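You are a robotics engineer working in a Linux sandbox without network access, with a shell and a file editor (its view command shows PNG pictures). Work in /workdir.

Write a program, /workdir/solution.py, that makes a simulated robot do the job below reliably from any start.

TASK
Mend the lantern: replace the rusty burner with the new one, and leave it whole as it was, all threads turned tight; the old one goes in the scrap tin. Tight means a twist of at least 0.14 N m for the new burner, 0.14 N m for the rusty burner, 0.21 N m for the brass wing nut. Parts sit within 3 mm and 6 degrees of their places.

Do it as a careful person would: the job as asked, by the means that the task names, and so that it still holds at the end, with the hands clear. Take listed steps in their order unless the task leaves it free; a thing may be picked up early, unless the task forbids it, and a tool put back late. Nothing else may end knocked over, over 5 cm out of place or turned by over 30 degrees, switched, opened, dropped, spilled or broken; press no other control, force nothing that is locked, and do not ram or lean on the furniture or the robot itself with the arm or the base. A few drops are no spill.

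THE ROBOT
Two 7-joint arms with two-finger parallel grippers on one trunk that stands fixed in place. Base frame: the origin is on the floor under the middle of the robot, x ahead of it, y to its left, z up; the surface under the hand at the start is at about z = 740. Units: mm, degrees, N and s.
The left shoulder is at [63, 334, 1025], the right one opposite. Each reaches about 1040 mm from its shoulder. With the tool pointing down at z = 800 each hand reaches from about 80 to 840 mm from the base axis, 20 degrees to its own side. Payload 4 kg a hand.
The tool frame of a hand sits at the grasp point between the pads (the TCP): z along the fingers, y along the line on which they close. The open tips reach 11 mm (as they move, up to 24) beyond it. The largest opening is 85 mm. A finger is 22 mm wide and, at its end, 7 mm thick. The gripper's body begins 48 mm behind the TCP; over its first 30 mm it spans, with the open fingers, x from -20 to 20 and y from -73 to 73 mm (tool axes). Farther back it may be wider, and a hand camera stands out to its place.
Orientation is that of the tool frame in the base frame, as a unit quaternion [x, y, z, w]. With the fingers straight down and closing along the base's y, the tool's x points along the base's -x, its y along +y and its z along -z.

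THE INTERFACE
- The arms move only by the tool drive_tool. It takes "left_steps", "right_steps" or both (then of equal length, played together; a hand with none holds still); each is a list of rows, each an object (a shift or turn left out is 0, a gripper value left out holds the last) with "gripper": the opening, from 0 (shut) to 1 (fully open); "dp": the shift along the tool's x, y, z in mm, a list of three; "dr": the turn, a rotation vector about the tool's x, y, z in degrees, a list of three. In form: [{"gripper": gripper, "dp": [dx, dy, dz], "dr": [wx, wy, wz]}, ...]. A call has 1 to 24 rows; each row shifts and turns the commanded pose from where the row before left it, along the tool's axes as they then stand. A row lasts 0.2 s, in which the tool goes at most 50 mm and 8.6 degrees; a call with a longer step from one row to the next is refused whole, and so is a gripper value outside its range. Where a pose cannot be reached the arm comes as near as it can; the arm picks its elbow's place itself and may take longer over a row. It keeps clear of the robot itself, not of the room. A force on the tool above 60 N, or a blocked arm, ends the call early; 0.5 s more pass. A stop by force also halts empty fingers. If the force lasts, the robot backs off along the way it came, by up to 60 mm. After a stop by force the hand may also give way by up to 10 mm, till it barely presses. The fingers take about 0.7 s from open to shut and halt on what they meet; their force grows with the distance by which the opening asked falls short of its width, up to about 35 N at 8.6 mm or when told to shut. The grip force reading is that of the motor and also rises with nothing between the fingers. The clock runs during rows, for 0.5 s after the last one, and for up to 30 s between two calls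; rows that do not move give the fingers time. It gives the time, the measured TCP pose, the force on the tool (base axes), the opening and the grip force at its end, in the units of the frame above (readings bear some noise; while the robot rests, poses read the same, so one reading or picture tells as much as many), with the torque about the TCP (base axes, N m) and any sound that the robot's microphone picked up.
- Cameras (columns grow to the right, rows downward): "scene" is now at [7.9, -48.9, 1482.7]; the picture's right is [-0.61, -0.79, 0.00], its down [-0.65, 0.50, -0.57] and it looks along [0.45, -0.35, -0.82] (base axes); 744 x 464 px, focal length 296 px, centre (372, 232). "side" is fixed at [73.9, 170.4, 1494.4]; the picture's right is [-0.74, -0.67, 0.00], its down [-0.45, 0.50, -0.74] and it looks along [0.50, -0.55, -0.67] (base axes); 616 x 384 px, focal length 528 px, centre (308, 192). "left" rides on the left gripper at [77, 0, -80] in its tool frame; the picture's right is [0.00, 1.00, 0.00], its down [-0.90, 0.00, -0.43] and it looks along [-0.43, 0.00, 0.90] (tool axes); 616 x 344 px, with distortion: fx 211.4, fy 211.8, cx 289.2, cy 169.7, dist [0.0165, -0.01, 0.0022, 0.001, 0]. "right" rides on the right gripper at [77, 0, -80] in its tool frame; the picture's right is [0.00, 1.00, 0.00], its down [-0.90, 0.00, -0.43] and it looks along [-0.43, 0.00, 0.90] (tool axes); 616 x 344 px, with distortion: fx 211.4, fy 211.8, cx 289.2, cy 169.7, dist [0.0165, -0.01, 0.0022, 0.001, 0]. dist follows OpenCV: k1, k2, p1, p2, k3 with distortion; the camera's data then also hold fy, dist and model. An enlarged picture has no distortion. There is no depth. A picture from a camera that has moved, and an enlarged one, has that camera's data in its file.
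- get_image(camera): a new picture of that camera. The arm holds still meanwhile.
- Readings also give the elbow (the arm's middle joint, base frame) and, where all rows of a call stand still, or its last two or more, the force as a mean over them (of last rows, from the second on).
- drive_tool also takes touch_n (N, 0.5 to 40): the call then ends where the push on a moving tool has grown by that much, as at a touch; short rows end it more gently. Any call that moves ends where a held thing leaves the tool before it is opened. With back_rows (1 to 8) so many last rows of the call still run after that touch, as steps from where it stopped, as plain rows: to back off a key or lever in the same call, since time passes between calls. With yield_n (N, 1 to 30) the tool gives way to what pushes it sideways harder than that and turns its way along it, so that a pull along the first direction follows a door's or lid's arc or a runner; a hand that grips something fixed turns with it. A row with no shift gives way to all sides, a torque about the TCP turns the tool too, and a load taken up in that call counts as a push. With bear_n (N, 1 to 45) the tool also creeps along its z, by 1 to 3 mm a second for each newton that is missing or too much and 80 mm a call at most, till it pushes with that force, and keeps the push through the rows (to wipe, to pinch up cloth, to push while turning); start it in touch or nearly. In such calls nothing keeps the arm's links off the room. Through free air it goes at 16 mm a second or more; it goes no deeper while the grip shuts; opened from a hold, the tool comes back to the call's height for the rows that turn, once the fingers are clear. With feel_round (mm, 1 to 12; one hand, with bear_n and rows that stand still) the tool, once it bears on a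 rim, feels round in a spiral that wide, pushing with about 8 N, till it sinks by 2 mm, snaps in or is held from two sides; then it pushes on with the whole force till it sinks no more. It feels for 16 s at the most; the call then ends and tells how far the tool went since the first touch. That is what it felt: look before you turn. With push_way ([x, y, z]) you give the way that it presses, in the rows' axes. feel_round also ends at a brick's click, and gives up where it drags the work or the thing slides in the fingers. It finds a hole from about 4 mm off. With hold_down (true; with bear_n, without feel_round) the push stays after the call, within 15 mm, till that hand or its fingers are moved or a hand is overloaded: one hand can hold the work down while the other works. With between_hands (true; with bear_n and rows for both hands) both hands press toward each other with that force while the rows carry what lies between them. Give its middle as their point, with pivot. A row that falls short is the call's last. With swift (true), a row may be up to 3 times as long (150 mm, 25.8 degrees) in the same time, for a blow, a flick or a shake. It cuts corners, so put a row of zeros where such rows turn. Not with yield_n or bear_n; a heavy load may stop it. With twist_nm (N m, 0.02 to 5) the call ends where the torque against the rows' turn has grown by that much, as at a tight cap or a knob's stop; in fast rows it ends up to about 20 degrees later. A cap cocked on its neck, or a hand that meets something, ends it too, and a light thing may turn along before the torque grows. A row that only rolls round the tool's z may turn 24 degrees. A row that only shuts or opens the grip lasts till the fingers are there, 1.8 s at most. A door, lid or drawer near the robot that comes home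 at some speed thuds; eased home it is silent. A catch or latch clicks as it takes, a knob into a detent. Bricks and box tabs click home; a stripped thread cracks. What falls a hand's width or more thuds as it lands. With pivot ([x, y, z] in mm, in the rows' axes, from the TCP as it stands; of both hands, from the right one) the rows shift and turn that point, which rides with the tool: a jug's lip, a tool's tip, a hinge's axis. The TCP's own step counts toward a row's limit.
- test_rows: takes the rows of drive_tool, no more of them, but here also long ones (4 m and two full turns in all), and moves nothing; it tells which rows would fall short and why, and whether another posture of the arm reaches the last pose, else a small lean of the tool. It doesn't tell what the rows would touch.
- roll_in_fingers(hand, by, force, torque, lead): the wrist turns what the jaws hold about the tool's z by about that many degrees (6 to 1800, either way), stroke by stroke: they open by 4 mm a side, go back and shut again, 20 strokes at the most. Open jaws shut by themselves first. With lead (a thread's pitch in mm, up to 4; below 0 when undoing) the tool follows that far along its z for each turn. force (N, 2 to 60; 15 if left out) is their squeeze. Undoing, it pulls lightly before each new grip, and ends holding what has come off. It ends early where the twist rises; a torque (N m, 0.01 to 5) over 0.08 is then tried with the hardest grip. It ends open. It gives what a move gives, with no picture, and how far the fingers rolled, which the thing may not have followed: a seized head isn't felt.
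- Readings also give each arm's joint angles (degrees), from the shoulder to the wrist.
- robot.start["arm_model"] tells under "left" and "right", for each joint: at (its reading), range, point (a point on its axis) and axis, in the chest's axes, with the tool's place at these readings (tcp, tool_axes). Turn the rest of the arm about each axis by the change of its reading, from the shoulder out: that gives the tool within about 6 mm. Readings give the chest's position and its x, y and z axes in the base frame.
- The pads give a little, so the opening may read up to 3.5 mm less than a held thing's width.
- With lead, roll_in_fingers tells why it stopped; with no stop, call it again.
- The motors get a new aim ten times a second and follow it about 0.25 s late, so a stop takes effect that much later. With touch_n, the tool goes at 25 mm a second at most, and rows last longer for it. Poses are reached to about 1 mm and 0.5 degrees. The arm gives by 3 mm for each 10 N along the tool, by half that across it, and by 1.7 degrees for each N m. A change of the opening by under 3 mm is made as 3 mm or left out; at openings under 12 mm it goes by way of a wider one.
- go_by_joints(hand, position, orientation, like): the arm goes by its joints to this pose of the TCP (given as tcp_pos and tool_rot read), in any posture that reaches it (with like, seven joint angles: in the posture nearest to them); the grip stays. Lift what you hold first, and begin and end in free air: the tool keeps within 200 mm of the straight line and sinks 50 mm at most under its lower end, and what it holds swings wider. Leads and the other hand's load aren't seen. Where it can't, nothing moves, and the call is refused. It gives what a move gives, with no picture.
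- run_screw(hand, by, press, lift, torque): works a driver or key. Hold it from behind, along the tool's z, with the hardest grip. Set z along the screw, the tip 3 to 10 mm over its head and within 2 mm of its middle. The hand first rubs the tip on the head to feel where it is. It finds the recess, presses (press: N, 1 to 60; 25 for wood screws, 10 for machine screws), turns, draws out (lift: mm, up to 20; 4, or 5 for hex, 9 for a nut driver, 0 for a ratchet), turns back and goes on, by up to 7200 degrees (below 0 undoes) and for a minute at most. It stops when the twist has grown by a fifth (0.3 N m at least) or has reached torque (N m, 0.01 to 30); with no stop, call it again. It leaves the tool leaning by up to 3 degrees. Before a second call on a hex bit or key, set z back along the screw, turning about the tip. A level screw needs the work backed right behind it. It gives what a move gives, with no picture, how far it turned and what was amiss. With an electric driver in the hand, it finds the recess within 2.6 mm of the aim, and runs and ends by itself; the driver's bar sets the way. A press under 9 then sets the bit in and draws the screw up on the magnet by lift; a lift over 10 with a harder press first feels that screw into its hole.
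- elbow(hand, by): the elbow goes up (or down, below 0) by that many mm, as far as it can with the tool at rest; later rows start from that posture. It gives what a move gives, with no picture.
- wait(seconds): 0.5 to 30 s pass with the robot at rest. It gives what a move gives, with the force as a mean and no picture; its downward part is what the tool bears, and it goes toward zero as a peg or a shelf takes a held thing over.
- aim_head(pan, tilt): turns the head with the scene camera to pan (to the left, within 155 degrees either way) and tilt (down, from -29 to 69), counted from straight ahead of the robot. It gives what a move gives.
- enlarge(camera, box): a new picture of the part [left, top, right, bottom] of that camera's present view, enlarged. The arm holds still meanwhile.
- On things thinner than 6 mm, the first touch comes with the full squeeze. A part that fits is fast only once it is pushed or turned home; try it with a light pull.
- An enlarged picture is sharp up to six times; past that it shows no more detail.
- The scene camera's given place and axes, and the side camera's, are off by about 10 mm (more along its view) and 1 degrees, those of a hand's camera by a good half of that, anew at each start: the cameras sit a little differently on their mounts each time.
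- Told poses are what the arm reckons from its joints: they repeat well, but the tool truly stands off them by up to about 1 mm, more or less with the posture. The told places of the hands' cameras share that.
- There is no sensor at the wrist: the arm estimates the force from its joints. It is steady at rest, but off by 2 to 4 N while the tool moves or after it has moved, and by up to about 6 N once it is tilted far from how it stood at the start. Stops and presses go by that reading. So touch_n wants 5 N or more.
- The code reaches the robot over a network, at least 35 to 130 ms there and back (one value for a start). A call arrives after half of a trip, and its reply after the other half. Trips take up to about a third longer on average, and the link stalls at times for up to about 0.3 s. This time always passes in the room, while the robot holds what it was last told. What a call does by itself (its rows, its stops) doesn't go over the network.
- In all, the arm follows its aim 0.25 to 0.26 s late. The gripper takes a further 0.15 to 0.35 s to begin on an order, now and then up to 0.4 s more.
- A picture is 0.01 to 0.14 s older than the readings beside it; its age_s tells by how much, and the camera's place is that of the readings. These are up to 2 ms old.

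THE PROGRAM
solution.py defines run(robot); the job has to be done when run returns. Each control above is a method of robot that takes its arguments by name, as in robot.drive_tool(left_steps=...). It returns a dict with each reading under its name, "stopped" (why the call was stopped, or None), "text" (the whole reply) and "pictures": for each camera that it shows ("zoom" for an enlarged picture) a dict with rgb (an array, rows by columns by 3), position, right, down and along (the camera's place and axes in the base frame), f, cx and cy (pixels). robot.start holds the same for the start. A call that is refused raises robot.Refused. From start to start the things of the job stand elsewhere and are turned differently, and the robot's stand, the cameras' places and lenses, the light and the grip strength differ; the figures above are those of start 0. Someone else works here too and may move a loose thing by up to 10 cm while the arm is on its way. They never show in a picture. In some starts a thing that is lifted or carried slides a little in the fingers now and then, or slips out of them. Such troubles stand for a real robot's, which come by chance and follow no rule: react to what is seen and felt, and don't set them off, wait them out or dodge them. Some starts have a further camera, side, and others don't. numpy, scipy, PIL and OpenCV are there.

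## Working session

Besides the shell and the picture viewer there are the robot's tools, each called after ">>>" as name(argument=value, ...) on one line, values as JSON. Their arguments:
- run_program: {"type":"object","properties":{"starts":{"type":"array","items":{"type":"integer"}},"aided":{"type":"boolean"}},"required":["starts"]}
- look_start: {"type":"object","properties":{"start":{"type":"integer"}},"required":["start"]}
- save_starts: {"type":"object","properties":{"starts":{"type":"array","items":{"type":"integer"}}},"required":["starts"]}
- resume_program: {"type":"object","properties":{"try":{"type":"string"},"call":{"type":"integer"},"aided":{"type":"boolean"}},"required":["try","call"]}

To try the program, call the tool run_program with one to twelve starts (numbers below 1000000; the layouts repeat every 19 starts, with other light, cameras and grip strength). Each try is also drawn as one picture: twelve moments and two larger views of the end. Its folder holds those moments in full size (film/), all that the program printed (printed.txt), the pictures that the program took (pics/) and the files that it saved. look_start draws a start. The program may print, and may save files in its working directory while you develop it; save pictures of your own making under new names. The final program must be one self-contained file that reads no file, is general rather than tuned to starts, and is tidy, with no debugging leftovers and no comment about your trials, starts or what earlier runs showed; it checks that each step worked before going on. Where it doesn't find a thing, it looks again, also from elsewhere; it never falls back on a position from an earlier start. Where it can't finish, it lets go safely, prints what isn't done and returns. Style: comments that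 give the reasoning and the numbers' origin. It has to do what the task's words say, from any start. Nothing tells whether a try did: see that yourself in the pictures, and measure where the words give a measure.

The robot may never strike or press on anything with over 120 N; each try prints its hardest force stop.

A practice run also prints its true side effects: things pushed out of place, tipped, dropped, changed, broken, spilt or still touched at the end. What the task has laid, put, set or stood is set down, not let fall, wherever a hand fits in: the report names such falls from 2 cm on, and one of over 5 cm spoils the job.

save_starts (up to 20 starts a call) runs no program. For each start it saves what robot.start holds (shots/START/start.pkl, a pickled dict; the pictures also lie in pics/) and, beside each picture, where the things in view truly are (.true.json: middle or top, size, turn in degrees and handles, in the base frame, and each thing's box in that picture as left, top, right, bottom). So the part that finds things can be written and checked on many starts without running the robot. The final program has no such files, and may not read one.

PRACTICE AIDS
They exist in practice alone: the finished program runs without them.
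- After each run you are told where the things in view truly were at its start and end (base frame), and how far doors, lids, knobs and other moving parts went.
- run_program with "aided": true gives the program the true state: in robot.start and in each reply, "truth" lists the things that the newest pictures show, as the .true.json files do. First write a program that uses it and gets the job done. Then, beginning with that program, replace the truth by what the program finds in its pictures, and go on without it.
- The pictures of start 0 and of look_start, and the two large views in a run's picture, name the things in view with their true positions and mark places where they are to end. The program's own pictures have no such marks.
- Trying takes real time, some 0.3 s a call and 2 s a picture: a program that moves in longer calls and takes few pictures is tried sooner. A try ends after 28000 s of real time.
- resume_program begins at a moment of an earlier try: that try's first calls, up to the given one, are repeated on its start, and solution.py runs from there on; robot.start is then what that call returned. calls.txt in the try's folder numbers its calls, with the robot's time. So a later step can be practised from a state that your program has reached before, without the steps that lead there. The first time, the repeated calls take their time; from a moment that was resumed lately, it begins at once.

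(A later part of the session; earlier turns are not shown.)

```bash
cd /workdir && cat src/c_1shapes.py src/c_2fit.py src/c_3scene.py
```

```text
# ---------------------------------------------------------------- shapes, as the camera sees them

class Solid:
    """A closed surface from a grid of points that wraps round both ways, kept as faces and as edges."""

    def __init__(self, grid, colour):
        self.grid, self.colour = grid, colour
        below, beside = np.roll(grid, -1, 0), np.roll(grid, -1, 1)
        across = np.roll(below, -1, 1)
        normals = np.cross(across - grid, below - beside)
        normals *= np.sign(np.sum(normals * grid)) / (np.linalg.norm(normals, axis=2, keepdims=True) + 1e-12)
        self.faces = np.stack([grid, beside, across, grid, across, below], 2).reshape(-1, 3, 3)
        self.normals = np.repeat(normals.reshape(-1, 3), 2, 0)
        self.edges = np.stack([grid, beside, grid, below], 2).reshape(-1, 2, 3)
        self.sides = np.stack([normals, np.roll(normals, 1, 0), normals, np.roll(normals, 1, 1)], 2).reshape(-1, 2, 3)
        self.sharp = np.sum(self.sides[:, 0] * self.sides[:, 1], axis=1) < math.cos(math.radians(40))

    def moved(self, pose):
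        solid = copy.copy(self)
        solid.grid, solid.faces, solid.edges = (apply(pose, points) for points in (self.grid, self.faces, self.edges))
        solid.normals, solid.sides = (vectors @ pose[:3, :3].T for vectors in (self.normals, self.sides))
        return solid


def lathe(colour, *profile, sides=32):
    """A turned part from a closed outline of (radius, height) pairs."""
    rings = [[(*(max(r, 0.01) * toward(360 * i / sides)), z) for i in range(sides)] for r, z in profile]
    return Solid(np.array(rings), colour)


def slab(colour, corners, thickness):
    """A plate with these corners, lying on its z = 0."""
    corners = np.array(corners, float)
    middle = corners.mean(axis=0) + 0.001 * (corners - corners.mean(axis=0))
    rings = zip((middle, corners, corners, middle), (0, 0, thickness, thickness))
    return Solid(np.array([np.column_stack([ring, np.full(len(ring), z)]) for ring, z in rings]), colour)


def oblong(half_x, half_y):
    return [(half_x, half_y), (-half_x, half_y), (-half_x, -half_y), (half_x, -half_y)]


def posed(solids, pose):
    return [solid.moved(pose) for solid in solids]


def both_ends(*solids):
    return [solid.moved(frame(turn=(0, 0, turn))) for solid in solids for turn in (0, 180)]


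def burner(metal, wick):
    return [lathe(metal, (0, 0), (17.1, 0), (17.1, 14.1), (10.9, 15.4), (10.9, 25.4), (5, 33.7), (0, 33.7)),
            lathe(wick, (0, 33), (3.5, 33), (3.5, 37), (0, 37), sides=16)]


# The outlines were measured in close pictures of the parts, to about 0.2 mm.
AT_POST = frame((60, 0, 0))
POST = lathe("blue", (0, 28), (5.9, 28), (5.9, 140), (7.5, 140), (7.5, 143.7), (0, 143.7), sides=24)
STUD = lathe("steel", (0, 143), (2.55, 143), (2.55, 157), (1.55, 159), (0, 159), sides=16)
HOLE = lathe("hole", (0, 9.5), (2.95, 9.5), (2.95, 9.7), (0, 9.7), sides=16)
RING = lathe("steel", *((11.7, 0) + 2.05 * toward(a) for a in range(0, 360, 36)), sides=24)
WING = slab("brass", [(7, 2), (14.1, 9), (15.1, 14.3), (13.2, 19.3), (8.6, 18.7), (5.5, 9)], 3.1)
SHAPES = {
    "lantern": [lathe("blue", (0, 0), (72, 0), (72, 5.2), (68.5, 5.2), (68.5, 24.4), (50, 37), (20, 41), (0, 41), sides=64),
                lathe("steel", (0, 41), (9, 41), (9, 52), (0, 52)),
                *both_ends(POST.moved(AT_POST), STUD.moved(AT_POST))],
    "hood": [lathe("blue", (0, 0), (24.5, 0), (24.5, 8), (31.1, 8), (31.1, 9.7), (15.6, 24.9), (15.6, 39.6), (19.1, 39.6), (0, 46)),
             slab("blue", oblong(72.2, 12.05), 1.6).moved(frame((0, 0, 8))),
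             *both_ends(HOLE.moved(AT_POST)), RING.moved(frame((0, 0, 59.2), (90, 0, 0)))],
    "globe": [lathe("glass", (19.1, 0), (21.1, 0), (25.9, 16), (28.3, 36), (26.3, 56), (20.5, 81.9), (18.2, 81.9),
                    (24.3, 56), (26.3, 36), (23.9, 16))],
    "cup": [lathe("steel", (12, 0), (24.1, 0), (27.3, 10), (26.7, 12.3), (24.6, 12.3), (24.7, 1.3), (12, 1.3))],
    "burner": burner("brass", "steel"),
    "rusty": burner("rust", "dark"),
    "nut": [lathe("brass", (2.7, 0), (7.05, 0), (7.05, 8.7), (2.7, 8.7)),
            *both_ends(WING.moved(frame((0, 1.55, 0), (90, 0, 0))))],
    "tin": [Solid(np.array([[(x, y, z) for x, y in oblong(65 - inset, 50 - inset)]
                            for inset, z in ((0, 0), (0, 35), (3, 35), (3, 4))], float), "red"),
            slab("red", oblong(62, 47), 4)],
}


def fingers(opening):
    """The gripper's own fingers and palm in the tool's axes, a little oversize: they hide things from its camera."""
    half, tip = opening / 2 - 0.5, tip_depth(opening)
    sections = [(0.01, half, half + 0.02, tip), (11.8, half, half + 9, tip), (11.8, half, half + 15, tip - 8),
                (11.8, half, half + 16, tip - 24), (15, half, half + 26, tip - 38), (20, 0.6 * half, half + 36, tip - 52),
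                (20, 0.3 * half, 0.6 * half + 48, tip - 75), (0.01, 40, 40.02, tip - 75)]
    finger = Solid(np.array([[(x, inner, z), (x, outer, z), (-x, outer, z), (-x, inner, z)]
                             for x, inner, outer, z in sections]), "dark")
    return [*both_ends(finger), slab("dark", oblong(21, 40), 30).moved(frame((0, 0, -78)))]


# ---------------------------------------------------------------- finding shapes in pictures

# Colours as (log red/green, log blue/green), counted from the bench's wood, which takes out the camera's cast.
TINTS = {"wood": (0, 0), "blue": (-0.45, 0.45), "steel": (-0.19, 0.21), "glass": (-0.17, 0.06),
         "brass": (0.05, -0.45), "rust": (0.2, 0), "red": (0.45, 0.04)}


class View:
    """One picture of a hand's camera, with that hand's pose and opening."""

    def __init__(self, picture, tool, opening):
        self.tool, self.opening = tool, opening
        self.pose = None                  # the camera's: x to the right, y down, z ahead
        self.screens = []                 # solids that hide things
        self.f, self.centre = picture["f"], np.array([picture["cx"], picture["cy"]]) - 0.5
        rgb = cv2.GaussianBlur(picture["rgb"].astype(np.float32), (0, 0), 1.0)
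        self.size = np.array(rgb.shape[1::-1])
        self.tint = np.log((rgb[..., ::2] + 6) / (rgb[..., 1:2] + 6))
        round_about = cv2.GaussianBlur(rgb, (0, 0), 4) + 12
        light = np.linalg.norm(round_about, axis=2, keepdims=True)
        hue = round_about / light
        self.slopes = []
        for axis in (1, 0):               # shadows and wood grain change only the brightness, so that counts less
            slope = np.gradient(rgb, axis=axis)
            self.slopes.append((slope - 0.7 * hue * np.sum(slope * hue, axis=2, keepdims=True)) / light)

    def local(self, points):
        return (points - self.pose[:3, 3]) @ self.pose[:3, :3]

    def project(self, points):
        local = self.local(points)
        return self.centre + self.f * local[..., :2] / np.maximum(local[..., 2:], 1)

    def shows(self, pixels):
        return np.all((pixels >= 4) & (pixels < self.size - 4), axis=-1)

    def coloured(self, colours, wood):
        """The pixels that are nearest to one of these colours."""
        nearest = np.argmin([np.sum((self.tint - wood - tint) ** 2, axis=2) for tint in TINTS.values()], axis=0)
        return np.isin(nearest, [list(TINTS).index(colour) for colour in colours])

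    def unscreened(self, margin):
        """The pixels that lie at least `margin` pixels clear of the screens, each taken as convex."""
        mask = np.zeros(self.size[::-1], np.uint8)
        for solid in self.screens:
            points = solid.grid.reshape(-1, 3)
            points = points[self.local(points)[:, 2] > 10]
            if len(points):
                cv2.fillConvexPoly(mask, cv2.convexHull(np.int32(self.project(points).round())), 1)
        return cv2.dilate(mask, np.ones((2 * margin + 1,) * 2)) == 0

    def hidden(self, points, solids):
        """Which points lie behind a face: as a mix of its corners they have no share below 0, and over 1 in all."""
        eye = self.pose[:3, 3]
        rays = (points - eye).astype(np.float32)
        rays *= 1 - 0.6 / np.linalg.norm(rays, axis=1, keepdims=True)       # a face does not hide its own edge
        result = np.zeros(len(points), bool)
        for solid in solids:
            if solid.colour not in ("glass", "hole"):
                corners = solid.faces - eye
                corners = corners[(np.sum(corners[:, 0] * solid.normals, axis=1) < 0) & (abs(np.linalg.det(corners)) > 0.1)]
                shares = rays @ np.linalg.inv(corners).astype(np.float32).transpose(2, 1, 0)
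                result |= np.any((shares.min(axis=0) >= 0) & (shares.sum(axis=0) > 1), axis=1)
        return result

    def contour(self, solids, spacing=4.0):
        """Points in sight on the solids' outlines and creases, each with the picture's direction across it."""
        ends = []
        for solid in solids:
            facing = np.einsum("ijk,ik->ij", solid.sides, self.pose[:3, 3] - solid.edges[:, 0]) > 0
            ends.append(solid.edges[(facing[:, 0] != facing[:, 1]) | (solid.sharp & facing[:, 0])])
        ends = np.vstack(ends)
        ends = ends[np.all(self.local(ends)[..., 2] > 15, axis=1) & (np.linalg.norm(ends[:, 1] - ends[:, 0], axis=1) > 0.2)]
        runs = np.diff(self.project(ends), axis=1)[:, 0]
        lengths = np.linalg.norm(runs, axis=1) + 1e-9
        marks, total = np.arange(spacing / 2, lengths.sum(), spacing), np.cumsum(lengths)
        which = np.searchsorted(total, marks)
        share = ((total[which] - marks) / lengths[which])[:, None]
        points = ends[which, 0] * share + ends[which, 1] * (1 - share)
        across = runs[which][:, ::-1] * (1, -1) / lengths[which, None]
        keep = self.shows(self.project(points))
        keep[keep] = ~self.hidden(points[keep], [*solids, *self.screens])
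        return points[keep], across[keep]

    def strength(self, pixels, across):
        """How much of an edge, from 0 to 1, runs through each pixel; 0.02 a pixel is about the faintest real one."""
        x, y = (pixels[..., i].astype(np.float32) for i in (0, 1))
        across = across.astype(np.float32)
        slope = sum(cv2.remap(self.slopes[i], x, y, cv2.INTER_LINEAR) * across[..., i, None] for i in (0, 1))
        slope = np.linalg.norm(slope, axis=-1)
        return slope / (slope + 0.02)

    def misses(self, points, across, reach):
        """How far across each contour point the best edge near it lies, in pixels, and its strength."""
        steps = np.arange(-reach - 1, reach + 1.1, 0.5)
        found = self.strength(self.project(points)[:, None] + steps[:, None] * across[:, None], across[:, None])
        before, here, after = found[:, :-2], found[:, 1:-1], found[:, 2:]
        worth = here * (here > before) * (here >= after) * np.exp(-0.5 * (steps[1:-1] / reach) ** 2)
        best = np.arange(len(points)), worth.argmax(axis=1)
        bend = np.minimum(before[best] + after[best] - 2 * here[best], -1e-6)
        offset = np.clip((before[best] - after[best]) / (4 * bend), -0.25, 0.25)
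        return steps[1:-1][best[1]] + offset, here[best] * (worth[best] > 0)

    def rates(self, points, across, axes):
        """Pixels across the contour for each mm along, and each degree about, the three axes of a pose."""
        local = self.local(points)
        depth = local[:, 2:]
        pull = np.hstack([across, -np.sum(across * local[:, :2], axis=1, keepdims=True) / depth]) * self.f / depth
        pull = pull @ self.pose[:3, :3].T
        return np.hstack([pull @ axes[:3, :3], np.radians(np.cross(points - axes[:3, 3], pull) @ axes[:3, :3])])


def agreement(misses, strengths):
    """From 0 to 1: how much of a contour lies on edges. Bare wood gives about 0.1."""
    return float(np.sum(strengths * np.exp(-0.5 * (misses / 1.2) ** 2)) / (len(misses) + 10))


def solve_step(rates, misses, strengths, reach, spread, so_far):
    """The step that best takes up the misses; strays count little, and `spread` holds the total near 0."""
    prior = 4 / np.maximum(spread, 1e-4) ** 2         # neighbours err together, as if each were good to 2 pixels
    step, weights = np.zeros(len(spread)), strengths ** 2
    for _ in range(5):
        step = np.linalg.solve((rates.T * weights) @ rates + np.diag(prior), (rates.T * weights) @ misses - prior * so_far)
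        weights = strengths ** 2 / (1 + ((misses - rates @ step) / (0.3 * reach + 0.2)) ** 2) ** 2
    return step


def rough_step(view, solids, pose, spread):
    """Tries a grid of shifts and turns, 3 pixels apart, in the three freest ways. Returns the best and its worth."""
    points, across = view.contour(posed(solids, pose))
    if len(points) < 12:
        return np.zeros(6), 0.0
    points, across = (values[::1 + len(values) // 220] for values in (points, across))
    counts = np.minimum(2.5 * spread * np.percentile(abs(view.rates(points, across, pose)), 92, axis=0) // 3, 12)
    counts[np.argsort(counts)[:3]] = 0
    ways = [np.linspace(-2.5, 2.5, int(2 * count + 1)) * (count > 0) for count in counts]
    grid = np.stack(np.meshgrid(*ways), axis=-1).reshape(-1, 6)
    steps = grid * spread
    turns = Rotation.from_rotvec(steps[:, 3:], degrees=True).as_matrix()
    moved = apply(np.linalg.inv(pose), points) @ turns.transpose(0, 2, 1) + steps[:, None, :3]
    worth = view.strength(view.project(apply(pose, moved)), across[None]).mean(axis=1) - 0.003 * np.sum(grid ** 2, axis=1)
    return steps[worth.argmax()], worth.max()


def align(view, solids, guesses, spread):
    """Fits a pose near one of the guesses, and rates it from 0 to 1.

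    `spread` tells how far off a guess may be, along and about its own axes (0: not at all).
    """
    spread = np.array(spread, float)
    (total, _), guess = max(((rough_step(view, solids, guess, spread), guess) for guess in guesses), key=lambda r: r[0][1])
    for reach in (5, 4, 3, 2, 2):
        pose = guess @ frame(total[:3], total[3:])
        points, across = view.contour(posed(solids, pose))
        if len(points) < 12:
            return guess, 0.0
        misses, strengths = view.misses(points, across, reach)
        total = total + solve_step(view.rates(points, across, pose), misses, strengths, reach, spread, total)
    return guess @ frame(total[:3], total[3:]), agreement(misses, strengths)


# ---------------------------------------------------------------- what is where

@dataclass(frozen=True)
class Thread:
    pitch: float              # mm a turn
    run: float                # degrees from its mouth to tight
    low: float                # the wrist's strokes lie between these bearings, counted from the posts' line
    high: float
    lift: float               # how far the open fingers rise to swing back
    hold: float               # the left hand presses on the tank this far from its middle meanwhile

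    def level(self, engaged):
        """How far over the seat the hand works at so many degrees screwed in.

        On a burner it stays at the mouth's height: any lower, its camera would sweep into the studs.
        """
        return self.pitch / 360 * (self.run - np.clip(engaged, 0, self.run) * (self.lift > 0))


@dataclass(frozen=True)
class Part:
    """Sizes in mm, heights from the part's own foot; measured in pictures and by the grip."""
    label: str
    shape: str
    radius: float
    height: float
    grip: float               # the TCP's height when it is gripped from above
    pads: float               # the height at which the pads then bear
    width: float              # what the shut grip reads
    opening: float
    seat: tuple = (0, 0, 0)   # its foot in the lantern's axes: x along the posts, z from the bench
    hover: float = 0.0        # this far over its seat it hangs free
    spot: tuple = (0, 0)      # where it is best parked, from the lantern's place of work
    thread: Thread = None

    @property
    def round(self):
        return self.shape in ("globe", "cup", "burner", "rusty")


@dataclass(frozen=True)
class Fall:
    """How a shape can lie on the bench when it has toppled, and where it is pinched to stand it up."""
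    rests: list               # tilt about its x, and roll about its own axis: the sides of its hull that it is steady on
    pinch: float              # from its foot
    width: float              # along its x, there


WING_NUT = Thread(0.8, 2200, -30, 150, 23, 42)   # half turns, so that the fingers come down beside the wings again
BURNER = Thread(2.0, 920, -55, 52, 0, 47)        # farther round, the fingers would meet the posts
PARTS = {
    "near nut": Part("near wing nut", "nut", 16, 20, 26.5, 6, 13.4, 23, (-60, 0, 146), 21, (-165, 30), WING_NUT),
    "far nut": Part("far wing nut", "nut", 16, 20, 26.5, 6, 13.4, 23, (60, 0, 146), 21, (-165, -80), WING_NUT),
    "hood": Part("hood", "hood", 31, 74, 49, 39.6, 36.7, 55, (0, 0, 136), 22, (-150, -440)),
    "globe": Part("globe", "globe", 28, 82, 56, 36, 55.9, 68, (0, 0, 61), 26, (-70, -170)),
    "cup": Part("globe cup", "cup", 27, 13, 24, 7, 53.5, 66, (0, 0, 59), 28, (-160, -310)),
    "rusty": Part("rusty burner", "rusty", 17, 38, 28, 10, 33.8, 42, (0, 0, 43), 16, (-160, -200), BURNER),
    "new": Part("new burner", "burner", 17, 38, 28, 10, 33.8, 42, (0, 0, 43), 16, (-160, -200), BURNER),
    "lantern": Part("lantern", "lantern", 72, 210, 187, 175.6, 36.7, 62),
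    "tin": Part("scrap tin", "tin", 82, 35, 90, 0, 40, 60),                       # only looked at, from this height
}
NUTS = ("near nut", "far nut")
FALLS = {"nut": Fall([(180, 0), (117, 0), (90, 20), (90, -20)], 14.3, 29),
         "burner": Fall([(121, 0), (90, 0)], 7, 34), "rusty": Fall([(121, 0), (90, 0)], 7, 34),
         "hood": Fall([(114, 10), (114, -10)], 39.6, 37), "globe": Fall([(96, 0)], 36, 56), "cup": Fall([(180, 0)], 10, 54)}
TIN_FLOOR = 4.0
SLIDE = 12.0                  # how far a part can slide down between the pads with the grip reading the same


def outline(name):
    """A thing as upright cylinders: x, y, radius and top, in its own axes."""
    if name == "lantern":
        return [(0, 0, 72, 30), (0, 0, 55, 40), (60, 0, 8, 159), (-60, 0, 8, 159)]
    if name == "hood":
        return [(0, 0, 31, 26), (0, 0, 19, 41), (0, 0, 15, 74)] + [(x, 0, 16, 10) for x in (-60, -40, 40, 60)]
    if name == "tin":
        return [(x, y, 24, 35) for x in (-48, -16, 16, 48) for y in (-33, 0, 33)]
    return [(0, 0, PARTS[name].radius, PARTS[name].height)]


def placed(cylinders, pose):
    cylinders = np.array(cylinders, float)
    tops = apply(pose, cylinders[:, [0, 1, 3]])
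    return np.column_stack([tops[:, :2], cylinders[:, 2], tops[:, 2]])


def corners(name):
    """Points all over a thing, in its own axes."""
    return np.unique(np.vstack([solid.grid.reshape(-1, 3) for solid in SHAPES[PARTS[name].shape]]).round(1), axis=0)


def lying(name, tilt, roll):
    """A thing's pose over the middle of the patch of bench that it covers."""
    turn = frame(turn=(tilt, 0, 0)) @ frame(turn=(0, 0, roll))
    points = apply(turn, corners(name))
    low, high = points.min(axis=0), points.max(axis=0)
    return shifted(turn, *-(low + high)[:2] / 2, -low[2])


def gaps(points, cylinders):
    """Level and upright gaps between each point and each cylinder."""
    level = np.hypot(points[:, None, 0] - cylinders[:, 0], points[:, None, 1] - cylinders[:, 1]) - cylinders[:, 2]
    return level, points[:, None, 2] - cylinders[:, 3]


class Scene:
    """The two hands, and where each thing is believed to be: on the bench, on the lantern or in the right hand."""

    def __init__(self, robot):
        link = Link(robot)
        self.left, self.right = Hand(link, "left"), Hand(link, "right")
        self.at = {}                      # poses on the bench
        self.fitted = {name: frame(PARTS[name].seat) for name in (*NUTS, "hood", "globe", "cup", "rusty")}
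        self.load, self.in_hand = None, None          # the part in the right hand, and its pose in the tool's axes
        self.hold = None                  # the left hand's pose while it holds the lantern down

    @property
    def posts(self):
        return heading_of(self.at["lantern"])

    @property
    def sag(self):
        """How far the load may hang below where it is believed to be. A narrower grip has caught it again higher up."""
        part = PARTS[self.load]
        return SLIDE + (part.height - part.pads) * (part.width - self.right.width > 2.5)

    def pose_of(self, name):
        if name == self.load:
            return self.right.pose @ self.in_hand
        return self.pose_of("lantern") @ self.fitted[name] if name in self.fitted else self.at[name]

    def seat_of(self, name):
        return self.at["lantern"] @ frame(PARTS[name].seat)

    def forget(self, name):
        self.at.pop(name, None)
        self.fitted.pop(name, None)

    def members(self, name):
        """What counts as the thing in a picture. The hood and the nuts hide the lantern's posts and stand in for them."""
        return [name] + [other for other in ("hood", *NUTS) if name == "lantern" and other in self.fitted]

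    def shape_of(self, name):
        return SHAPES[PARTS[name].shape] + [solid for other in self.members(name)[1:]
                                            for solid in posed(SHAPES[PARTS[other].shape], self.fitted[other])]

    def solids(self, but):
        """All that may hide the thing named from the right hand's camera, except that hand itself."""
        names = {*self.at, self.load} - {None}
        names = (names | set(self.fitted) if "lantern" in names else names) - set(self.members(but))
        forearm = lathe("dark", (0, -450), (70, -450), (70, -75), (0, -75), sides=12)
        return posed([*fingers(self.left.width), forearm], self.left.pose) \
            + [solid for name in sorted(names) for solid in posed(SHAPES[PARTS[name].shape], self.pose_of(name))]

    def obstacles(self, but=None):
        names = [name for name in self.at if name != but]
        if "lantern" in names:
            names += [name for name in self.fitted if name != but]
        found = [placed(outline(name), self.pose_of(name)) for name in names]
        if self.hold is not None:         # the upper side of the leaning left hand, from its tips to its wrist
            found.append(placed([(-11, 0, 12, 14), (-14, 0, 22, -12), (-16, 0, 35, -36), (-54, 0, 45, -85),
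                                 (-54, 0, 55, -125), (-55, 0, 55, -200), (-70, 0, 70, -300)], self.hold))
        return np.vstack(found) if found else np.zeros((0, 4))
```

```bash
cd /workdir && cat src/c_4eye.py
```

```text
# ---------------------------------------------------------------- the eye

# The patch that each shape makes on the bench: its colours, radius and height.
PATCHES = {"lantern": (["blue"], 62, 30), "hood": (["blue"], 27, 15), "tin": (["red"], 48, 20),
           "globe": (["glass", "steel"], 24, 35), "cup": (["glass", "steel"], 24, 6),
           "burner": (["brass"], 15, 15), "rusty": (["rust"], 15, 15), "nut": (["brass"], 8, 9)}
# An outline in its true place rates 0.45 or more and 0.3 at most beside it, so 0.35 tells which; but for these.
LEAST = {"globe": 0.26, "cup": 0.31, "lantern": 0.42}
CELL = 3.0                    # the map of the bench covers all that the right arm can reach
MAP = np.stack(np.meshgrid(np.arange(100, 1000, CELL), np.arange(-900, 400, CELL), BENCH, indexing="ij"), -1)[:, :, 0]


def camera_pose(picture):
    pose = frame(picture["position"])
    pose[:3, :3] = Rotation.from_matrix(np.column_stack([picture[key] for key in ("right", "down", "along")])).as_matrix()
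    return pose


def disc(radius):
    return cv2.getStructuringElement(cv2.MORPH_ELLIPSE, (2 * round(radius / CELL) + 1,) * 2)


def within(values, radius):
    """For each cell of the map, the sum of the values within a radius."""
    return cv2.filter2D(values.astype(np.float32), -1, disc(radius).astype(np.float32))


def clearance(cells):
    """For each cell of the map, how far it is to the nearest one that isn't among these."""
    return CELL * ndimage.distance_transform_edt(np.pad(cells, 1))[1:-1, 1:-1]


def mapped(view, mask, height=0.0):
    """A picture's mask on the map: what each cell shows at that height."""
    cells = MAP + height * UP
    pixels = view.project(cells)
    columns, rows = np.int32(pixels.round().clip(0, view.size - 1)).transpose(2, 0, 1)
    return mask[rows, columns] & view.shows(pixels) & (view.local(cells)[..., 2] > 30)


def all_ways(name, pose, span=90):
    """The pose at headings up to `span` either way; the lantern, the hood, the nuts and the tin repeat by half turns."""
    return [spun(pose, turn) for turn in ([0] if PARTS[name].round else range(-span, span + 1, 6 if name in NUTS else 15))]


class Eye:
    """The right hand's camera. It sees a held part and its seat from one place, so its errors cancel."""

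    def __init__(self, scene):
        self.scene, self.hand = scene, scene.right
        self.lens = self.hand.link.robot.start["pictures"]["right"]
        self.told = between(self.hand.pose, camera_pose(self.lens))
        self.mount = self.told            # the camera's pose in the tool's axes
        self.wood = np.zeros(2)           # the bench's tint
        self.bare = self.clear = None     # maps: where bare bench shows, and how far round each cell

    def look(self, solids=(), margin=6.0):
        """An enlarged picture of the place of these solids, or of all that is in sight."""
        size = np.array(self.lens["rgb"].shape[1::-1])
        low, high = np.zeros(2), size
        if solids:
            local = apply(np.linalg.inv(self.hand.pose @ self.mount), np.vstack([s.grid.reshape(-1, 3) for s in solids]))
            depth = np.maximum(local[:, 2:], 20)
            pixels = self.lens["f"] * local[:, :2] / depth + (self.lens["cx"], self.lens["cy"])
            slack = 5 + self.lens["f"] * margin / depth
            low, high = np.clip((pixels - slack).min(axis=0), 0, size - 20), np.clip((pixels + slack).max(axis=0), 20, size)
        picture = self.hand.link.call("enlarge", camera="right", box=[int(v) for v in (*low, *high)])["pictures"]["zoom"]
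        tool = camera_pose(picture) @ np.linalg.inv(self.told)      # the camera's axes are told more finely than the
        tool[:3, 3] = self.hand.pose[:3, 3]                         # tool's, but the moves go by the tool's position
        return View(picture, tool, self.hand.width)

    def ready(self, views, name):
        """Brings pictures up to date with the camera's mount and with the known things that may hide the one named."""
        screens = self.scene.solids(but=name)
        for view in views:
            view.pose, view.screens = view.tool @ self.mount, screens + posed(fingers(view.opening), view.tool)
        return views

    # ------------------------------------------------------------ the bench as a whole

    def map_bench(self, views):
        """Bare bench is what shows as wood in any picture. A cell that no picture shows is like the nearest shown one."""
        self.ready(views, None)
        middle = MAP[(abs(MAP[..., 0] - 520) < 200) & (abs(MAP[..., 1] + 250) < 400)]
        tints = [view.tint[tuple(np.int32(pixels[view.shows(pixels)]).T[::-1])]
                 for view in views for pixels in [view.project(middle)]]
        self.wood = np.median(np.vstack(tints), axis=0)
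        bare = np.any([mapped(view, np.linalg.norm(view.tint - self.wood, axis=2) < 0.085) for view in views], axis=0)
        shown = bare | np.any([mapped(view, view.unscreened(8)) for view in views], axis=0)
        bare = bare[tuple(ndimage.distance_transform_edt(~shown, return_distances=False, return_indices=True))]
        self.bare = cv2.morphologyEx(np.uint8(bare), cv2.MORPH_CLOSE, disc(9))      # shuts the joints between the planks
        broad = CELL * ndimage.distance_transform_edt(clearance(self.bare) < 90) <= 90      # drops wood-coloured floor
        self.clear = clearance(broad)

    def room(self, points):
        """How far the bench is bare round each point, the job's own things aside."""
        cells = np.clip(np.round((points[..., :2] - MAP[0, 0, :2]) / CELL), 0, np.array(MAP.shape[:2]) - 1)
        return self.clear[tuple(cells.astype(int).T)]

    def shun(self, point):
        """Marks a place where something unseen was in the way."""
        self.clear = np.minimum(self.clear, np.linalg.norm(MAP[..., :2] - point, axis=2))

    def patches(self, views, shape):
        """Places, the likeliest first, where the pictures show the shape's colour and size, with bench round it."""
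        colours, radius, height = PATCHES[shape]
        seen = hits = 0
        for view in views:
            free = view.unscreened(2)
            seen = seen + mapped(view, free, height)
            hits = hits + mapped(view, free & view.coloured(colours, self.wood), height)

        def ring(values, inner, outer):
            return within(values, outer) - within(values, inner)

        worth = within(hits, radius) / (within(seen, radius) + 0.3 * disc(radius).sum())
        worth -= ring(hits, 1.5 * radius, 2.5 * radius) / (ring(seen, 1.5 * radius, 2.5 * radius) + 1)
        worth *= ring(self.bare, radius + 15, radius + 45) > 0.5 * ring(np.ones_like(self.bare), radius + 15, radius + 45)
        places = []
        while worth.max() > 0.2 and len(places) < 3:
            places.append(MAP[np.unravel_index(worth.argmax(), worth.shape)])
            worth[np.linalg.norm(MAP - places[-1], axis=2) < 2 * radius + 20] = 0
        return places

    def candidates(self, views, name):
        """Rough poses at which a thing may stand. From afar only the large things show their outline."""
        solids = self.scene.shape_of(name)
        for place in self.patches(self.ready(views, name), PARTS[name].shape):
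            pose = upright(place)
            if name in ("lantern", "tin"):
                fits = [align(view, solids, all_ways(name, pose), (12, 12, 0, 0, 0, 3))
                        for view in views if view.shows(view.project(place))]
                pose = max(fits, key=lambda fit: fit[1], default=[pose])[0]
            yield pose

    def calibrate(self, views):
        """Fits the lantern's pose and the camera's mount together. Tells whether all pictures then agree.

        The mount is told only to about 5 mm and half a degree. Its error turns with the wrist and the lantern
        doesn't, which tells the two apart.
        """
        solids, lantern = self.scene.shape_of("lantern"), self.scene.at["lantern"]
        fits = [between(lantern, align(view, solids, [lantern], (7, 7, 0, 0, 0, 3))[0])
                for view in self.ready(views, "lantern")]
        lantern = lantern @ frame(np.mean([fit[:3, 3] for fit in fits], axis=0), np.median([turn_of(f) for f in fits], axis=0))
        spread, total = np.array([50, 50, 0, 0, 0, 20, 2.5, 2.5, 2.5, 0.3, 0.3, 0.3]), np.zeros(12)
        for reach in (14, 14, 10, 10, 7, 5, 4, 3, 3, 2, 2):
            rates, found = [], []
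            for view in self.ready(views, "lantern"):
                points, across = view.contour(posed(solids, lantern))
                if len(points) < 12:
                    return False
                rates.append(np.hstack([view.rates(points, across, lantern), -view.rates(points, across, view.pose)]))
                found.append(view.misses(points, across, reach))
            step = solve_step(np.vstack(rates), *np.hstack(found), reach, spread, total)
            total += step
            lantern, self.mount = lantern @ frame(step[:3], step[3:6]), self.mount @ frame(step[6:9], step[9:])
        self.scene.at["lantern"] = lantern
        if min(agreement(*pair) for pair in found) < 0.4:
            self.mount = self.told
            return False
        return True

    # ------------------------------------------------------------ one thing from close by

    def fit(self, name, solids, guesses, spread, view=None, least=None):
        """The pose of the solids near one of the guesses, or None if they aren't there."""
        view = view or self.look(posed(solids, guesses[len(guesses) // 2]), 4 + 2.5 * spread[0] + 3 * (len(guesses) > 1))
        pose, rating = align(*self.ready([view], name), solids, guesses, spread)
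        return pose if rating > (least or LEAST.get(name, 0.35)) else None

    def on_bench(self, name, rough=False):
        """Measures a thing that stands on the bench. Tells whether it is there."""
        pose, part = self.scene.at[name], PARTS[name]
        guesses = all_ways(name, pose, 90 if rough or name in NUTS else 15)
        leeway = 6 if rough else 3
        pose = self.fit(name, self.scene.shape_of(name), guesses, (leeway, leeway, 0, 0, 0, 0 if part.round else 3))
        if pose is not None:
            self.scene.at[name] = pose
        return pose is not None

    def at_rest(self, name, place):
        """The place and the rest of a thing that stands or lies at about this place, or None if it isn't there."""
        part, shape = PARTS[name], self.scene.shape_of(name)
        rests = FALLS[part.shape].rests if part.shape in FALLS else []
        view = self.ready([self.look(posed(shape, place), 20 + part.height / 3 * bool(rests))], name)[0]
        pose, rating = align(view, shape, all_ways(name, place), (6, 6, 0, 0, 0, 0 if part.round else 3))
        fits = [(rating + 0.03, pose, (0, 0))]        # in doubt it stands
        for rest in rests:
            guesses = [spun(place, turn) for turn in range(0, 360, 10)]
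            pose, rating = align(view, posed(shape, lying(name, *rest)), guesses, (6, 6, 0, 0, 0, 3))
            fits.append((rating, pose, rest))
        rating, pose, rest = max(fits, key=lambda fit: fit[0])
        return (pose, rest) if rating > LEAST.get(name, 0.35) + 0.03 else None

    def on_lantern(self, name):
        """Measures a part that sits on the lantern. Tells whether it is there."""
        scene, part = self.scene, PARTS[name]
        seat = scene.seat_of(name)
        spread = (1.2, 1.2, 2.5 if part.thread else 0, 0, 0, 0 if part.round else 3)
        pose = self.fit(name, SHAPES[part.shape], all_ways(name, seat) if part.shape == "nut" else [seat], spread)
        if pose is not None:
            scene.fitted[name] = between(scene.at["lantern"], pose)
        return pose is not None

    def seat(self, name):
        """Where a held part has to go, measured from where the hand now is: the arm's error differs with its posture."""
        scene = self.scene
        lantern = self.fit("lantern", scene.shape_of("lantern"), [scene.at["lantern"]], (1, 1, 0, 0, 0, 0.2))
        if lantern is not None:
            scene.at["lantern"] = lantern
        seat = scene.seat_of(name)
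        if name == "globe":               # the cup has 1 mm of play, and the hood wants the globe in the middle
            seat[:2, 3] = (seat[:2, 3] + scene.pose_of("cup")[:2, 3]) / 2
        elif name in NUTS:
            stud = posed([STUD], frame((0, 0, -PARTS[name].seat[2])))
            stud = self.fit("lantern", stud, [seat], (0.6, 0.6, 0, 0, 0, 0), least=0.31)
            seat = seat if stud is None else stud
        return seat

    def in_hand(self):
        """Measures the held part, which can slide between the pads and swing about them. Tells whether it is seen."""
        scene, name = self.scene, self.scene.load
        part = PARTS[name]
        pads = frame((0, 0, part.pads))
        solids, believed = posed(SHAPES[part.shape], np.linalg.inv(pads)), self.hand.pose @ scene.in_hand @ pads
        view = self.look(posed(solids, believed) + posed(solids, shifted(believed, dz=-SLIDE)), 7)
        guesses = [shifted(view.tool @ scene.in_hand @ pads, dz=-slide) @ frame((0, y, 0))
                   for slide in (0, SLIDE / 2, SLIDE) for y in (0, -0.7, 0.7)]
        turns = {"hood": (4, 1.5, 1), "nut": (0, 0.3, 8)}.get(part.shape, (0.3, 0.3, 0))
        pose = self.fit(name, solids, guesses, (0.8, 0.4, 2.5, *turns), view)
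        if pose is not None:
            scene.in_hand = between(view.tool, pose) @ np.linalg.inv(pads)
        return pose is not None

    def cup_rises(self, height):
        """Whether the cup is seen about this high over its seat, rather than on it."""
        cup = self.scene.pose_of("cup")
        view = self.ready([self.look(posed(SHAPES["cup"], shifted(cup, dz=height / 2)), 10)], "cup")[0]
        low, high = (align(view, SHAPES["cup"], [shifted(cup, dz=z)], (0.7, 0.7, z / 7, 0, 0, 0))[1] for z in (0, height))
        return high > low
```

```bash
cd /workdir && sed -n 1,380p src/d_job.py
```

```text
# ---------------------------------------------------------------- carrying things about

WORK_PLACE = np.array([540.0, -140.0])   # both arms reach it with the elbows well bent
WORK_HEADING = -15.0                     # the posts' line there: the wrist's strokes stay in its range
HOLD_BEARING = 100.0                     # the left hand comes from its own side, between the posts
LEFT_TIP = frame((11, 0, 24))            # the corner of its shut fingers that presses, in its own axes
LEFT_REST = pointing_down((430, 260, 1080), HOLD_BEARING)
LOOKOUTS = [(480, -170), (450, -430), (430, 10), (600, -250)]       # each shows most of the bench
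MARGIN = 15.0                            # kept round things in travel; the arm's lag cuts corners by less
TRIES = 6                                # for each step of the job
LEANS = (58, -38)                        # any farther, the gripper's box or its camera would near the bench


class Carrier(Scene):
    """The right hand's work on the bench: finding, picking up, travelling and setting down."""

    def __init__(self, robot):
        super().__init__(robot)
        self.eye = Eye(self)
        self.work = WORK_PLACE

    def route(self, bends, goal, spin, step, body, obstacles):
        """Poses by way of the bends to above the goal, lifted no more than the things on the way ask for."""
        start = self.right.aim
        path = np.array([start[:2, 3], *bends, goal[:2, 3]])
        run = np.concatenate([[0], np.cumsum(np.linalg.norm(np.diff(path, axis=0), axis=1) + 1e-6)])
        count = max(math.ceil(run[-1] / step), len(line(start, goal, 1e9, spin)))
        lowest = min(start[2, 3], goal[2, 3])         # a load goes low, so that it can't fall far
        if not self.load and run[-1] > 30:            # an empty hand goes over any loose part, wherever it has been put
            lowest = max(start[2, 3], goal[2, 3], BENCH + 125)
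        poses, needs = [], []
        for share in np.linspace(0, 1, count + 1):
            pose = blend(start, goal, share, spin)
            pose[:3, 3] = [*(np.interp(share * run[-1], run, path[:, i]) for i in (0, 1)), lowest]
            level, above = gaps(apply(pose, body), obstacles)
            poses.append(pose)
            needs.append(lowest + np.max(MARGIN - above[level < MARGIN], initial=0))
        needs = np.array([max(needs[max(i - 1, 0):i + 2]) for i in range(len(needs))])
        needs[0], needs[-1] = max(needs[0], start[2, 3]), max(needs[-1], goal[2, 3])
        heights = np.minimum(np.maximum.accumulate(needs), np.maximum.accumulate(needs[::-1])[::-1])
        for pose, height in zip(poses, heights):
            pose[2, 3] = height
        return run[-1] * (1 + (heights.mean() - lowest) / 60) + 3 * (heights.max() - lowest), poses

    def travel(self, goal, opening=None):
        """Takes the right hand to a pose in free air, round or over what stands in the way."""
        hand = self.right
        spin, step = hand.spin_to(goal), 25.0 if self.load else 40.0
        body, obstacles, ways = hand_points(max(opening or 0, hand.width)), self.obstacles(), [[]]
        if self.load:
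            body = np.vstack([body, apply(self.in_hand, corners(self.load)[::3]) + (0, 0, self.sag - SLIDE / 2)])
        if self.load and apart(hand.aim, goal) > 40:
            bends = [self.work + r * toward(WORK_HEADING + a) for r in (130, 220) for a in range(0, 360, 30)]
            ways += [[bend] for bend in bends if self.eye.room(bend) > 70]
        poses = min((self.route(way, goal, spin, step, body, obstacles) for way in ways), key=lambda r: r[0])[1]
        steps, last = [], hand.aim
        for pose in poses + [goal]:
            if not np.allclose(pose, last, atol=1e-3):
                steps += line(last, pose, step + 5, turn=8.4)
                last = pose
        steep = min(tilt_of(hand.aim), tilt_of(goal)) < 150       # leaning the hand would swing the elbow far out
        high = [i + 1 for i, pose in enumerate(steps) if self.load and pose[2, 3] > goal[2, 3] + 25]
        halts = range(3, len(steps), 3) if steep else high[-1:]   # before a load comes down, the grip is checked
        for first, last in zip([0, *halts], [*halts, None]):
            if hand.play(steps[first:last] or [None], opening) and length(hand.read("wrist_force")) > 20:
                raise Trouble("the hand met something on its way")
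            if steep:
                hand.lift_elbow()
        hand.arrive(goal)

    def strain(self, tool, opening, but=None):
        """How poor a low pose is for the right hand: infinite out of reach, large close to things.

        Nothing is known of the room beside the robot, so the arm had better point ahead, over the bench.
        """
        if not (self.right.reaches(tool) and self.right.reaches(shifted(tool, dz=55))):
            return math.inf
        points = apply(tool, hand_points(opening))
        clear = np.min(np.maximum(*gaps(points, self.obstacles(but))), initial=99)
        unknown = np.mean((self.eye.room(points) < 10) & (points[:, 2] < BENCH + 250))
        aside = max(0, -self.right.outward(tool) - 30)
        return 20 * max(0, 18 - clear) + 300 * unknown + 10 * aside + abs(wrap(heading_of(tool) - WORK_HEADING)) / 6

    def grip_on(self, name, pose, bearing, lean=0.0):
        """The tool's pose for a part standing at `pose`; a leaning hand turns about the pads' lower end."""
        part = PARTS[name]
        pad = tip_depth(part.width) - 4
        point = pose[:3, 3] + UP * (part.grip - pad + abs(lean) / 6)
        return pointing_down(point, bearing, lean) @ frame((0, 0, -pad))

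    def above(self, name, tool):
        """The pose over a grip, with the tips 10 mm clear of the part's top."""
        part = PARTS[name]
        return shifted(tool, dz=max(0, part.height - part.grip + tip_depth(part.opening) + 10))

    def choose_grip(self, name, pose, goal=None):
        """Bearing and lean for taking a part off the bench. The hand leans out only to reach far things."""
        part = PARTS[name]
        turns = (0, 180) if part.shape in ("nut", "hood") else range(0, 360, 15)

        def cost(choice):
            tool = self.grip_on(name, pose, *choice)
            then = 0 if goal is None else self.strain(goal @ between(pose, tool), part.opening, name)
            return self.strain(tool, part.opening + 8, name) + then + 6 * abs(choice[1])

        best = min(((heading_of(pose) + turn, lean) for turn in turns for lean in (0, 8, -8, 16, -16, 25, -25)),
                   key=cost)
        if cost(best) == math.inf:
            raise Trouble(f"the {part.label} is out of reach")
        return best

    # ------------------------------------------------------------ finding

    def look_round(self, place, height=1100.0, solids=()):
        """Four pictures from over a place, a quarter turn of the wrist apart."""
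        hand = self.right
        out = np.subtract(place, hand.shoulder[:2])
        place = hand.shoulder[:2] + out * min(1, 615 / length(out))
        first = 135 if hand.read("joint angles")[6] > 0 else -135
        views = []
        for i in range(4):
            if i:
                hand.roll(-first * 2 / 3)
            point = place + (-1) ** i * 25 * toward(azimuth(out) + 90)
            self.travel(pointing_down((*point, height), azimuth(out) + first * (1 - 2 * i / 3)), 85)
            views.append(self.eye.look(solids, 25))
        hand.lift_elbow()
        return views

    def find(self, name):
        """Looks for a thing first from here, then from other places. Returns its place and how it rests there."""
        hand = self.right
        hand.rise_to(BENCH + 200)
        self.travel(pointing_down(hand.aim[:3, 3], heading_of(hand.aim)), 85)
        for lookout in (None, *LOOKOUTS):
            views = [self.eye.look()] if lookout is None else self.look_round(lookout)
            for pose in self.eye.candidates(views, name):
                with contextlib.suppress(Trouble):    # a patch that can't be reached is passed over
                    grip = self.grip_on(name, pose, *self.choose_grip(name, pose))
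                    self.travel(shifted(self.above(name, grip), dz=20))
                    found = self.eye.at_rest(name, pose)
                    if found:
                        return found
        raise Stuck(f"the {PARTS[name].label} is not to be found")

    def search(self, name):
        """Finds a thing that isn't where it was believed to be, and stands it up if it has toppled."""
        heading = heading_of(self.at.get(name, np.eye(4)))
        self.forget(name)
        for _ in range(8):
            place, rest = self.find(name)
            if not rest[0]:
                self.at[name] = facing(place, heading)
                return
            with contextlib.suppress(Trouble):
                if not (name in NUTS and rest[1] and self.press_wings(name, place)):
                    self.turn_over(name, place, rest)
        raise Stuck(f"the {PARTS[name].label} can't be stood up")

    def confirm(self, name):
        """Measures the thing under the hand. Tells whether it was there; if not, it has now been found elsewhere."""
        if self.eye.on_bench(name):
            return True
        self.search(name)
        return False

    # ------------------------------------------------------------ picking up and setting down

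    def close_on(self, name, tool):
        """From above a part: down round it and shut. Tells whether the grip reads as it should."""
        hand, part = self.right, PARTS[name]
        hand.move(self.above(name, tool), 15)
        hand.trim()
        blocked = hand.play(line(self.above(name, tool), tool, 5), touch_n=10)
        if not blocked and abs(hand.shut() - part.width) < 2.5:
            return True
        hand.open(part.opening)
        hand.move(self.above(name, tool), 10)
        return False

    def take(self, name, pose):
        """Notes that the part at `pose` is now in the fingers, which have drawn it to their middle."""
        tool = self.right.pose
        if name != "lantern":             # its y is counted along the fingers' line
            pose = spun(pose, heading_of(tool) - heading_of(pose))
        self.forget(name)
        self.load, self.in_hand = name, between(tool, pose)
        self.in_hand[1, 3] -= apply(self.in_hand, (0, 0, PARTS[name].pads))[1]
        self.right.holding = self.right.width

    def let_go(self, opening):
        self.load = None
        self.right.open(opening)

    def pick_up(self, name, goal=None):
        """Lifts a part off the bench. The last look is from just above it, since it may be moved meanwhile."""
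        part = PARTS[name]
        self.right.lift_elbow()
        for _ in range(6):
            before = self.at[name]
            bearing, lean = self.choose_grip(name, before, goal)
            self.travel(self.above(name, self.grip_on(name, before, bearing, lean)), part.opening + 8)
            if not self.confirm(name):
                continue
            pose = self.at[name]
            turned = wrap(heading_of(pose) - heading_of(before), 180) if part.shape in ("nut", "hood") else 0
            if abs(turned) < 15 and self.close_on(name, self.grip_on(name, pose, bearing + turned, lean)):
                self.take(name, pose)
                self.right.rise(SLIDE + 4, 5)
                return pose
        raise Trouble(f"could not grip the {part.label}")

    def spots_for(self, name, spacing):
        """Places on the bench, and how poor each is: the open hand wants room all round, and the arm easy reach."""
        need = 95 if name == "hood" else 65
        things = np.vstack([self.obstacles(), (*self.work, 90, 0)])
        spots = np.array([(x, y, 0) for x in range(300, 660, spacing) for y in range(-720, 60, spacing)], float)
        free = np.minimum(gaps(spots, things)[0].min(axis=1) - 12, self.eye.room(spots))
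        reach = np.linalg.norm(spots[:, :2] - self.right.shoulder[:2], axis=1)
        far = (reach < 290) | (reach > 620) | (spots[:, 1] > self.work[1] + 50)
        return spots[:, :2], 20 * np.maximum(0, need - free) + 1000 * far

    def heading_for(self, goal, but=None):
        """The goal for the load, turned as suits the hand best."""
        opening = PARTS[self.load].opening + 8
        return min((spun(goal, turn) for turn in range(0, 360, 15)),
                   key=lambda pose: self.strain(pose @ np.linalg.inv(self.in_hand), opening, but))

    def set_down(self, goal):
        """Carries the load to `goal`, lowers it till it touches, lets go and sees that it stands there."""
        hand, name = self.right, self.load
        self.travel(shifted(goal @ np.linalg.inv(self.in_hand), dz=self.sag + 4))
        doubt = 5 if name != "lantern" and self.sag == SLIDE and self.eye.in_hand() else self.sag + 4
        tool = goal @ np.linalg.inv(self.in_hand)
        hand.move(shifted(tool, dz=doubt + 1), 3)
        if not hand.move(shifted(tool, dz=-8), 2, touch_n=6) or hand.pose[2, 3] > tool[2, 3] + doubt:
            hand.move(shifted(tool, dz=self.sag + 9), 5)
            self.eye.shun(goal[:2, 3])
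            raise Trouble(f"the {PARTS[name].label} does not come to rest")
        self.at[name] = upright(self.pose_of(name)[:2, 3], heading_of(self.pose_of(name)), goal[2, 3])
        self.let_go(PARTS[name].opening + 4)
        hand.move(self.above(name, hand.aim), 15)
        self.confirm(name)

    def park(self):
        spots, costs = self.spots_for(self.load, 10)
        spot = spots[np.argmin(costs + np.linalg.norm(spots - self.work - PARTS[self.load].spot, axis=1))]
        self.set_down(self.heading_for(upright(spot, WORK_HEADING)))

    # ------------------------------------------------------------ toppled parts

    def pinch(self, name, place, rest, turn=90, lean=LEANS[0]):
        """The tool's pose for a lying part, with the pads' lowest edge or corner right under the pinched point."""
        fall = FALLS[PARTS[name].shape]
        point = apply(place @ lying(name, *rest), (0, 0, fall.pinch)) if turn % 180 == 90 else place[:3, 3] + 10 * UP
        point[2] = max(point[2] - 14, BENCH + 0.5)
        return pointing_down(point, heading_of(place) + turn, lean) @ frame((11 * (lean > 0), 0, -tip_depth(fall.width)))

    def lay_down(self):
        """Lowers the load, however it is held, straight down till it touches, and lets go."""
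        hand = self.right
        if hand.holding:
            hand.rise(BENCH - 8 - apply(self.pose_of(self.load), corners(self.load))[:, 2].min(), 2, touch_n=6)
        self.let_go(min(85, hand.width + 16))

    def press_wings(self, name, place):
        """A nut on its side has one wing in the air and would flip in a pinch. The shut tips press both wings down,
        along the arc on which they swing about the barrel's edge. Tells whether there was room for that."""
        ways = [[place @ pointing_down((0, y, z + tip_depth(0)), turn) for y, z in ((-9, 25), (-9, 12), (-16, 4))]
                for turn in (0, 180)]
        over, high, low = min(ways, key=lambda way: self.strain(way[-1], 0))
        if self.strain(low, 0) > 200:
            return False
        self.travel(over, 0)
        self.right.play(line(over, high, 3) + line(high, low, 1.5), touch_n=8)
        return True

    def turn_over(self, name, place, rest):
        """Tips a lying part back by about a quarter turn, from one lean of the hand to the other.

        Let go near upright, it settles on its foot; one that was upside down comes to lie on its side. Where the
        leaning hand has no room, the part is only moved, as it lies, to where there is.
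        """
        hand, part = self.right, PARTS[name]
        opening, lift = FALLS[part.shape].width + 16, part.radius + 10

        def effort(tool):                 # a steep lean is easy only in the arm's own plane
            return self.strain(tool, opening) + abs(hand.wrist_angle(tool)) * (180 - tilt_of(tool)) / 25

        ways = [(90, LEANS[0])] + [(turn, 0) for turn in range(-90, 270, 30 if part.radius < 20 else 180)]
        turn, lean = min(ways, key=lambda way: effort(self.pinch(name, place, rest, *way))
                         + 150 * (not way[1]) + abs(wrap(way[0] - 90, 180)) + abs(wrap(way[0] - 90)) / 3)
        self.travel(shifted(self.pinch(name, place, rest, turn, lean), dz=2 * lift), opening)
        place = self.eye.fit(name, posed(SHAPES[part.shape], lying(name, *rest)), [place], (1.5, 1.5, 0, 0, 0, 2), least=0.25)
        if place is None:
            raise Trouble(f"the {part.label} has rolled on")
        tool = self.pinch(name, place, rest, turn, lean)
        hand.play(line(shifted(tool, dz=2 * lift), tool, 4), touch_n=8)
        if hand.shut() < 2:
            raise Trouble(f"no grip on the lying {part.label}")
        self.load, self.in_hand, hand.holding = name, between(hand.pose, place @ lying(name, *rest)), hand.width
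        if lean:
            rest = (max(0, rest[0] - LEANS[0] + LEANS[1]), rest[1])
        held, next_pinch = lying(name, *rest) @ np.linalg.inv(self.in_hand), between(place, self.pinch(name, place, rest))
        goals = [(upright(spot, heading), cost) for spot, cost in zip(*self.spots_for(name, 30)) if cost < 500
                 for heading in range(0, 360, 15)]
        try:
            hand.rise(lift, 5)
            goal = min(goals, key=lambda goal: goal[1] + apart(goal[0], place) / 10 + effort(goal[0] @ held)
                       + (rest[0] > 45 and min(effort(goal[0] @ next_pinch), 150 if lean else 1000)))[0]
            self.travel(shifted(goal @ held, dz=lift))
        finally:
            self.lay_down()


# ---------------------------------------------------------------- the job

class Job(Carrier):
    def __init__(self, robot):
        super().__init__(robot)
        self.home = None                  # where the lantern stood
        self.engaged = {name: PARTS[name].thread.run for name in (*NUTS, "rusty")}     # degrees screwed in

    # ------------------------------------------------------------ getting ready

    def survey(self):
        """Finds the lantern, sets the camera right by it, and then finds the rest."""
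        self.left.unfold(LEFT_REST)
        spot = pointing_down((*LOOKOUTS[0], 1100), 0)
        self.right.unfold(spun(spot, self.right.outward(spot) + math.copysign(135, self.right.read("joint angles")[6])))
        for lookout in LOOKOUTS:
            views = self.look_round(lookout)
            self.eye.map_bench(views)
            if any(self.calibrate_on(pose) for pose in self.eye.candidates(views, "lantern")):
                break
        else:
            raise Stuck("the lantern is not to be found")
        for name in ("tin", "new"):
            self.at[name] = next(self.eye.candidates(views, name), None)
            if self.at[name] is None:
                self.forget(name)
                self.search(name)
        self.eye.map_bench(views)
        self.choose_work_place()

    def calibrate_on(self, pose):
        self.at["lantern"] = facing(pose, WORK_HEADING)
        if self.eye.calibrate(self.look_round(pose[:2, 3], 1000, posed(self.shape_of("lantern"), pose))):
            return True
        self.forget("lantern")
        return False

    def choose_work_place(self):
        """Free bench for the tank and, to its left, for the low camera of the hand that holds it."""
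        tin = placed(outline("tin"), self.at["tin"])

        def cost(place):
            points = np.array([(*(place + r * toward(HOLD_BEARING)), 0) for r in (0, 100, 160, 220)])
            free = np.minimum(gaps(points, tin)[0].min(axis=1), self.eye.room(points))
            return length(place - WORK_PLACE) + 10 * np.maximum(0, (115, 50, 50, 50) - free).sum()

        self.work = min((WORK_PLACE + (x, y) for x in range(-80, 41, 10) for y in range(-120, 121, 10)), key=cost)

    def carry_lantern(self, goal):
        """Moves the whole lantern by its cap, just over the bench."""
        def there():
            return apart(self.at["lantern"], goal) < 8 and abs(wrap(self.posts - heading_of(goal))) < 4

        if not there():
            stood = self.pick_up("lantern", goal)
            self.home = stood if self.home is None else self.home
            self.set_down(goal)
        if not there():
            raise Trouble("the lantern does not get to its place")

    # ------------------------------------------------------------ the left hand

    def press_pose(self, radius):
```

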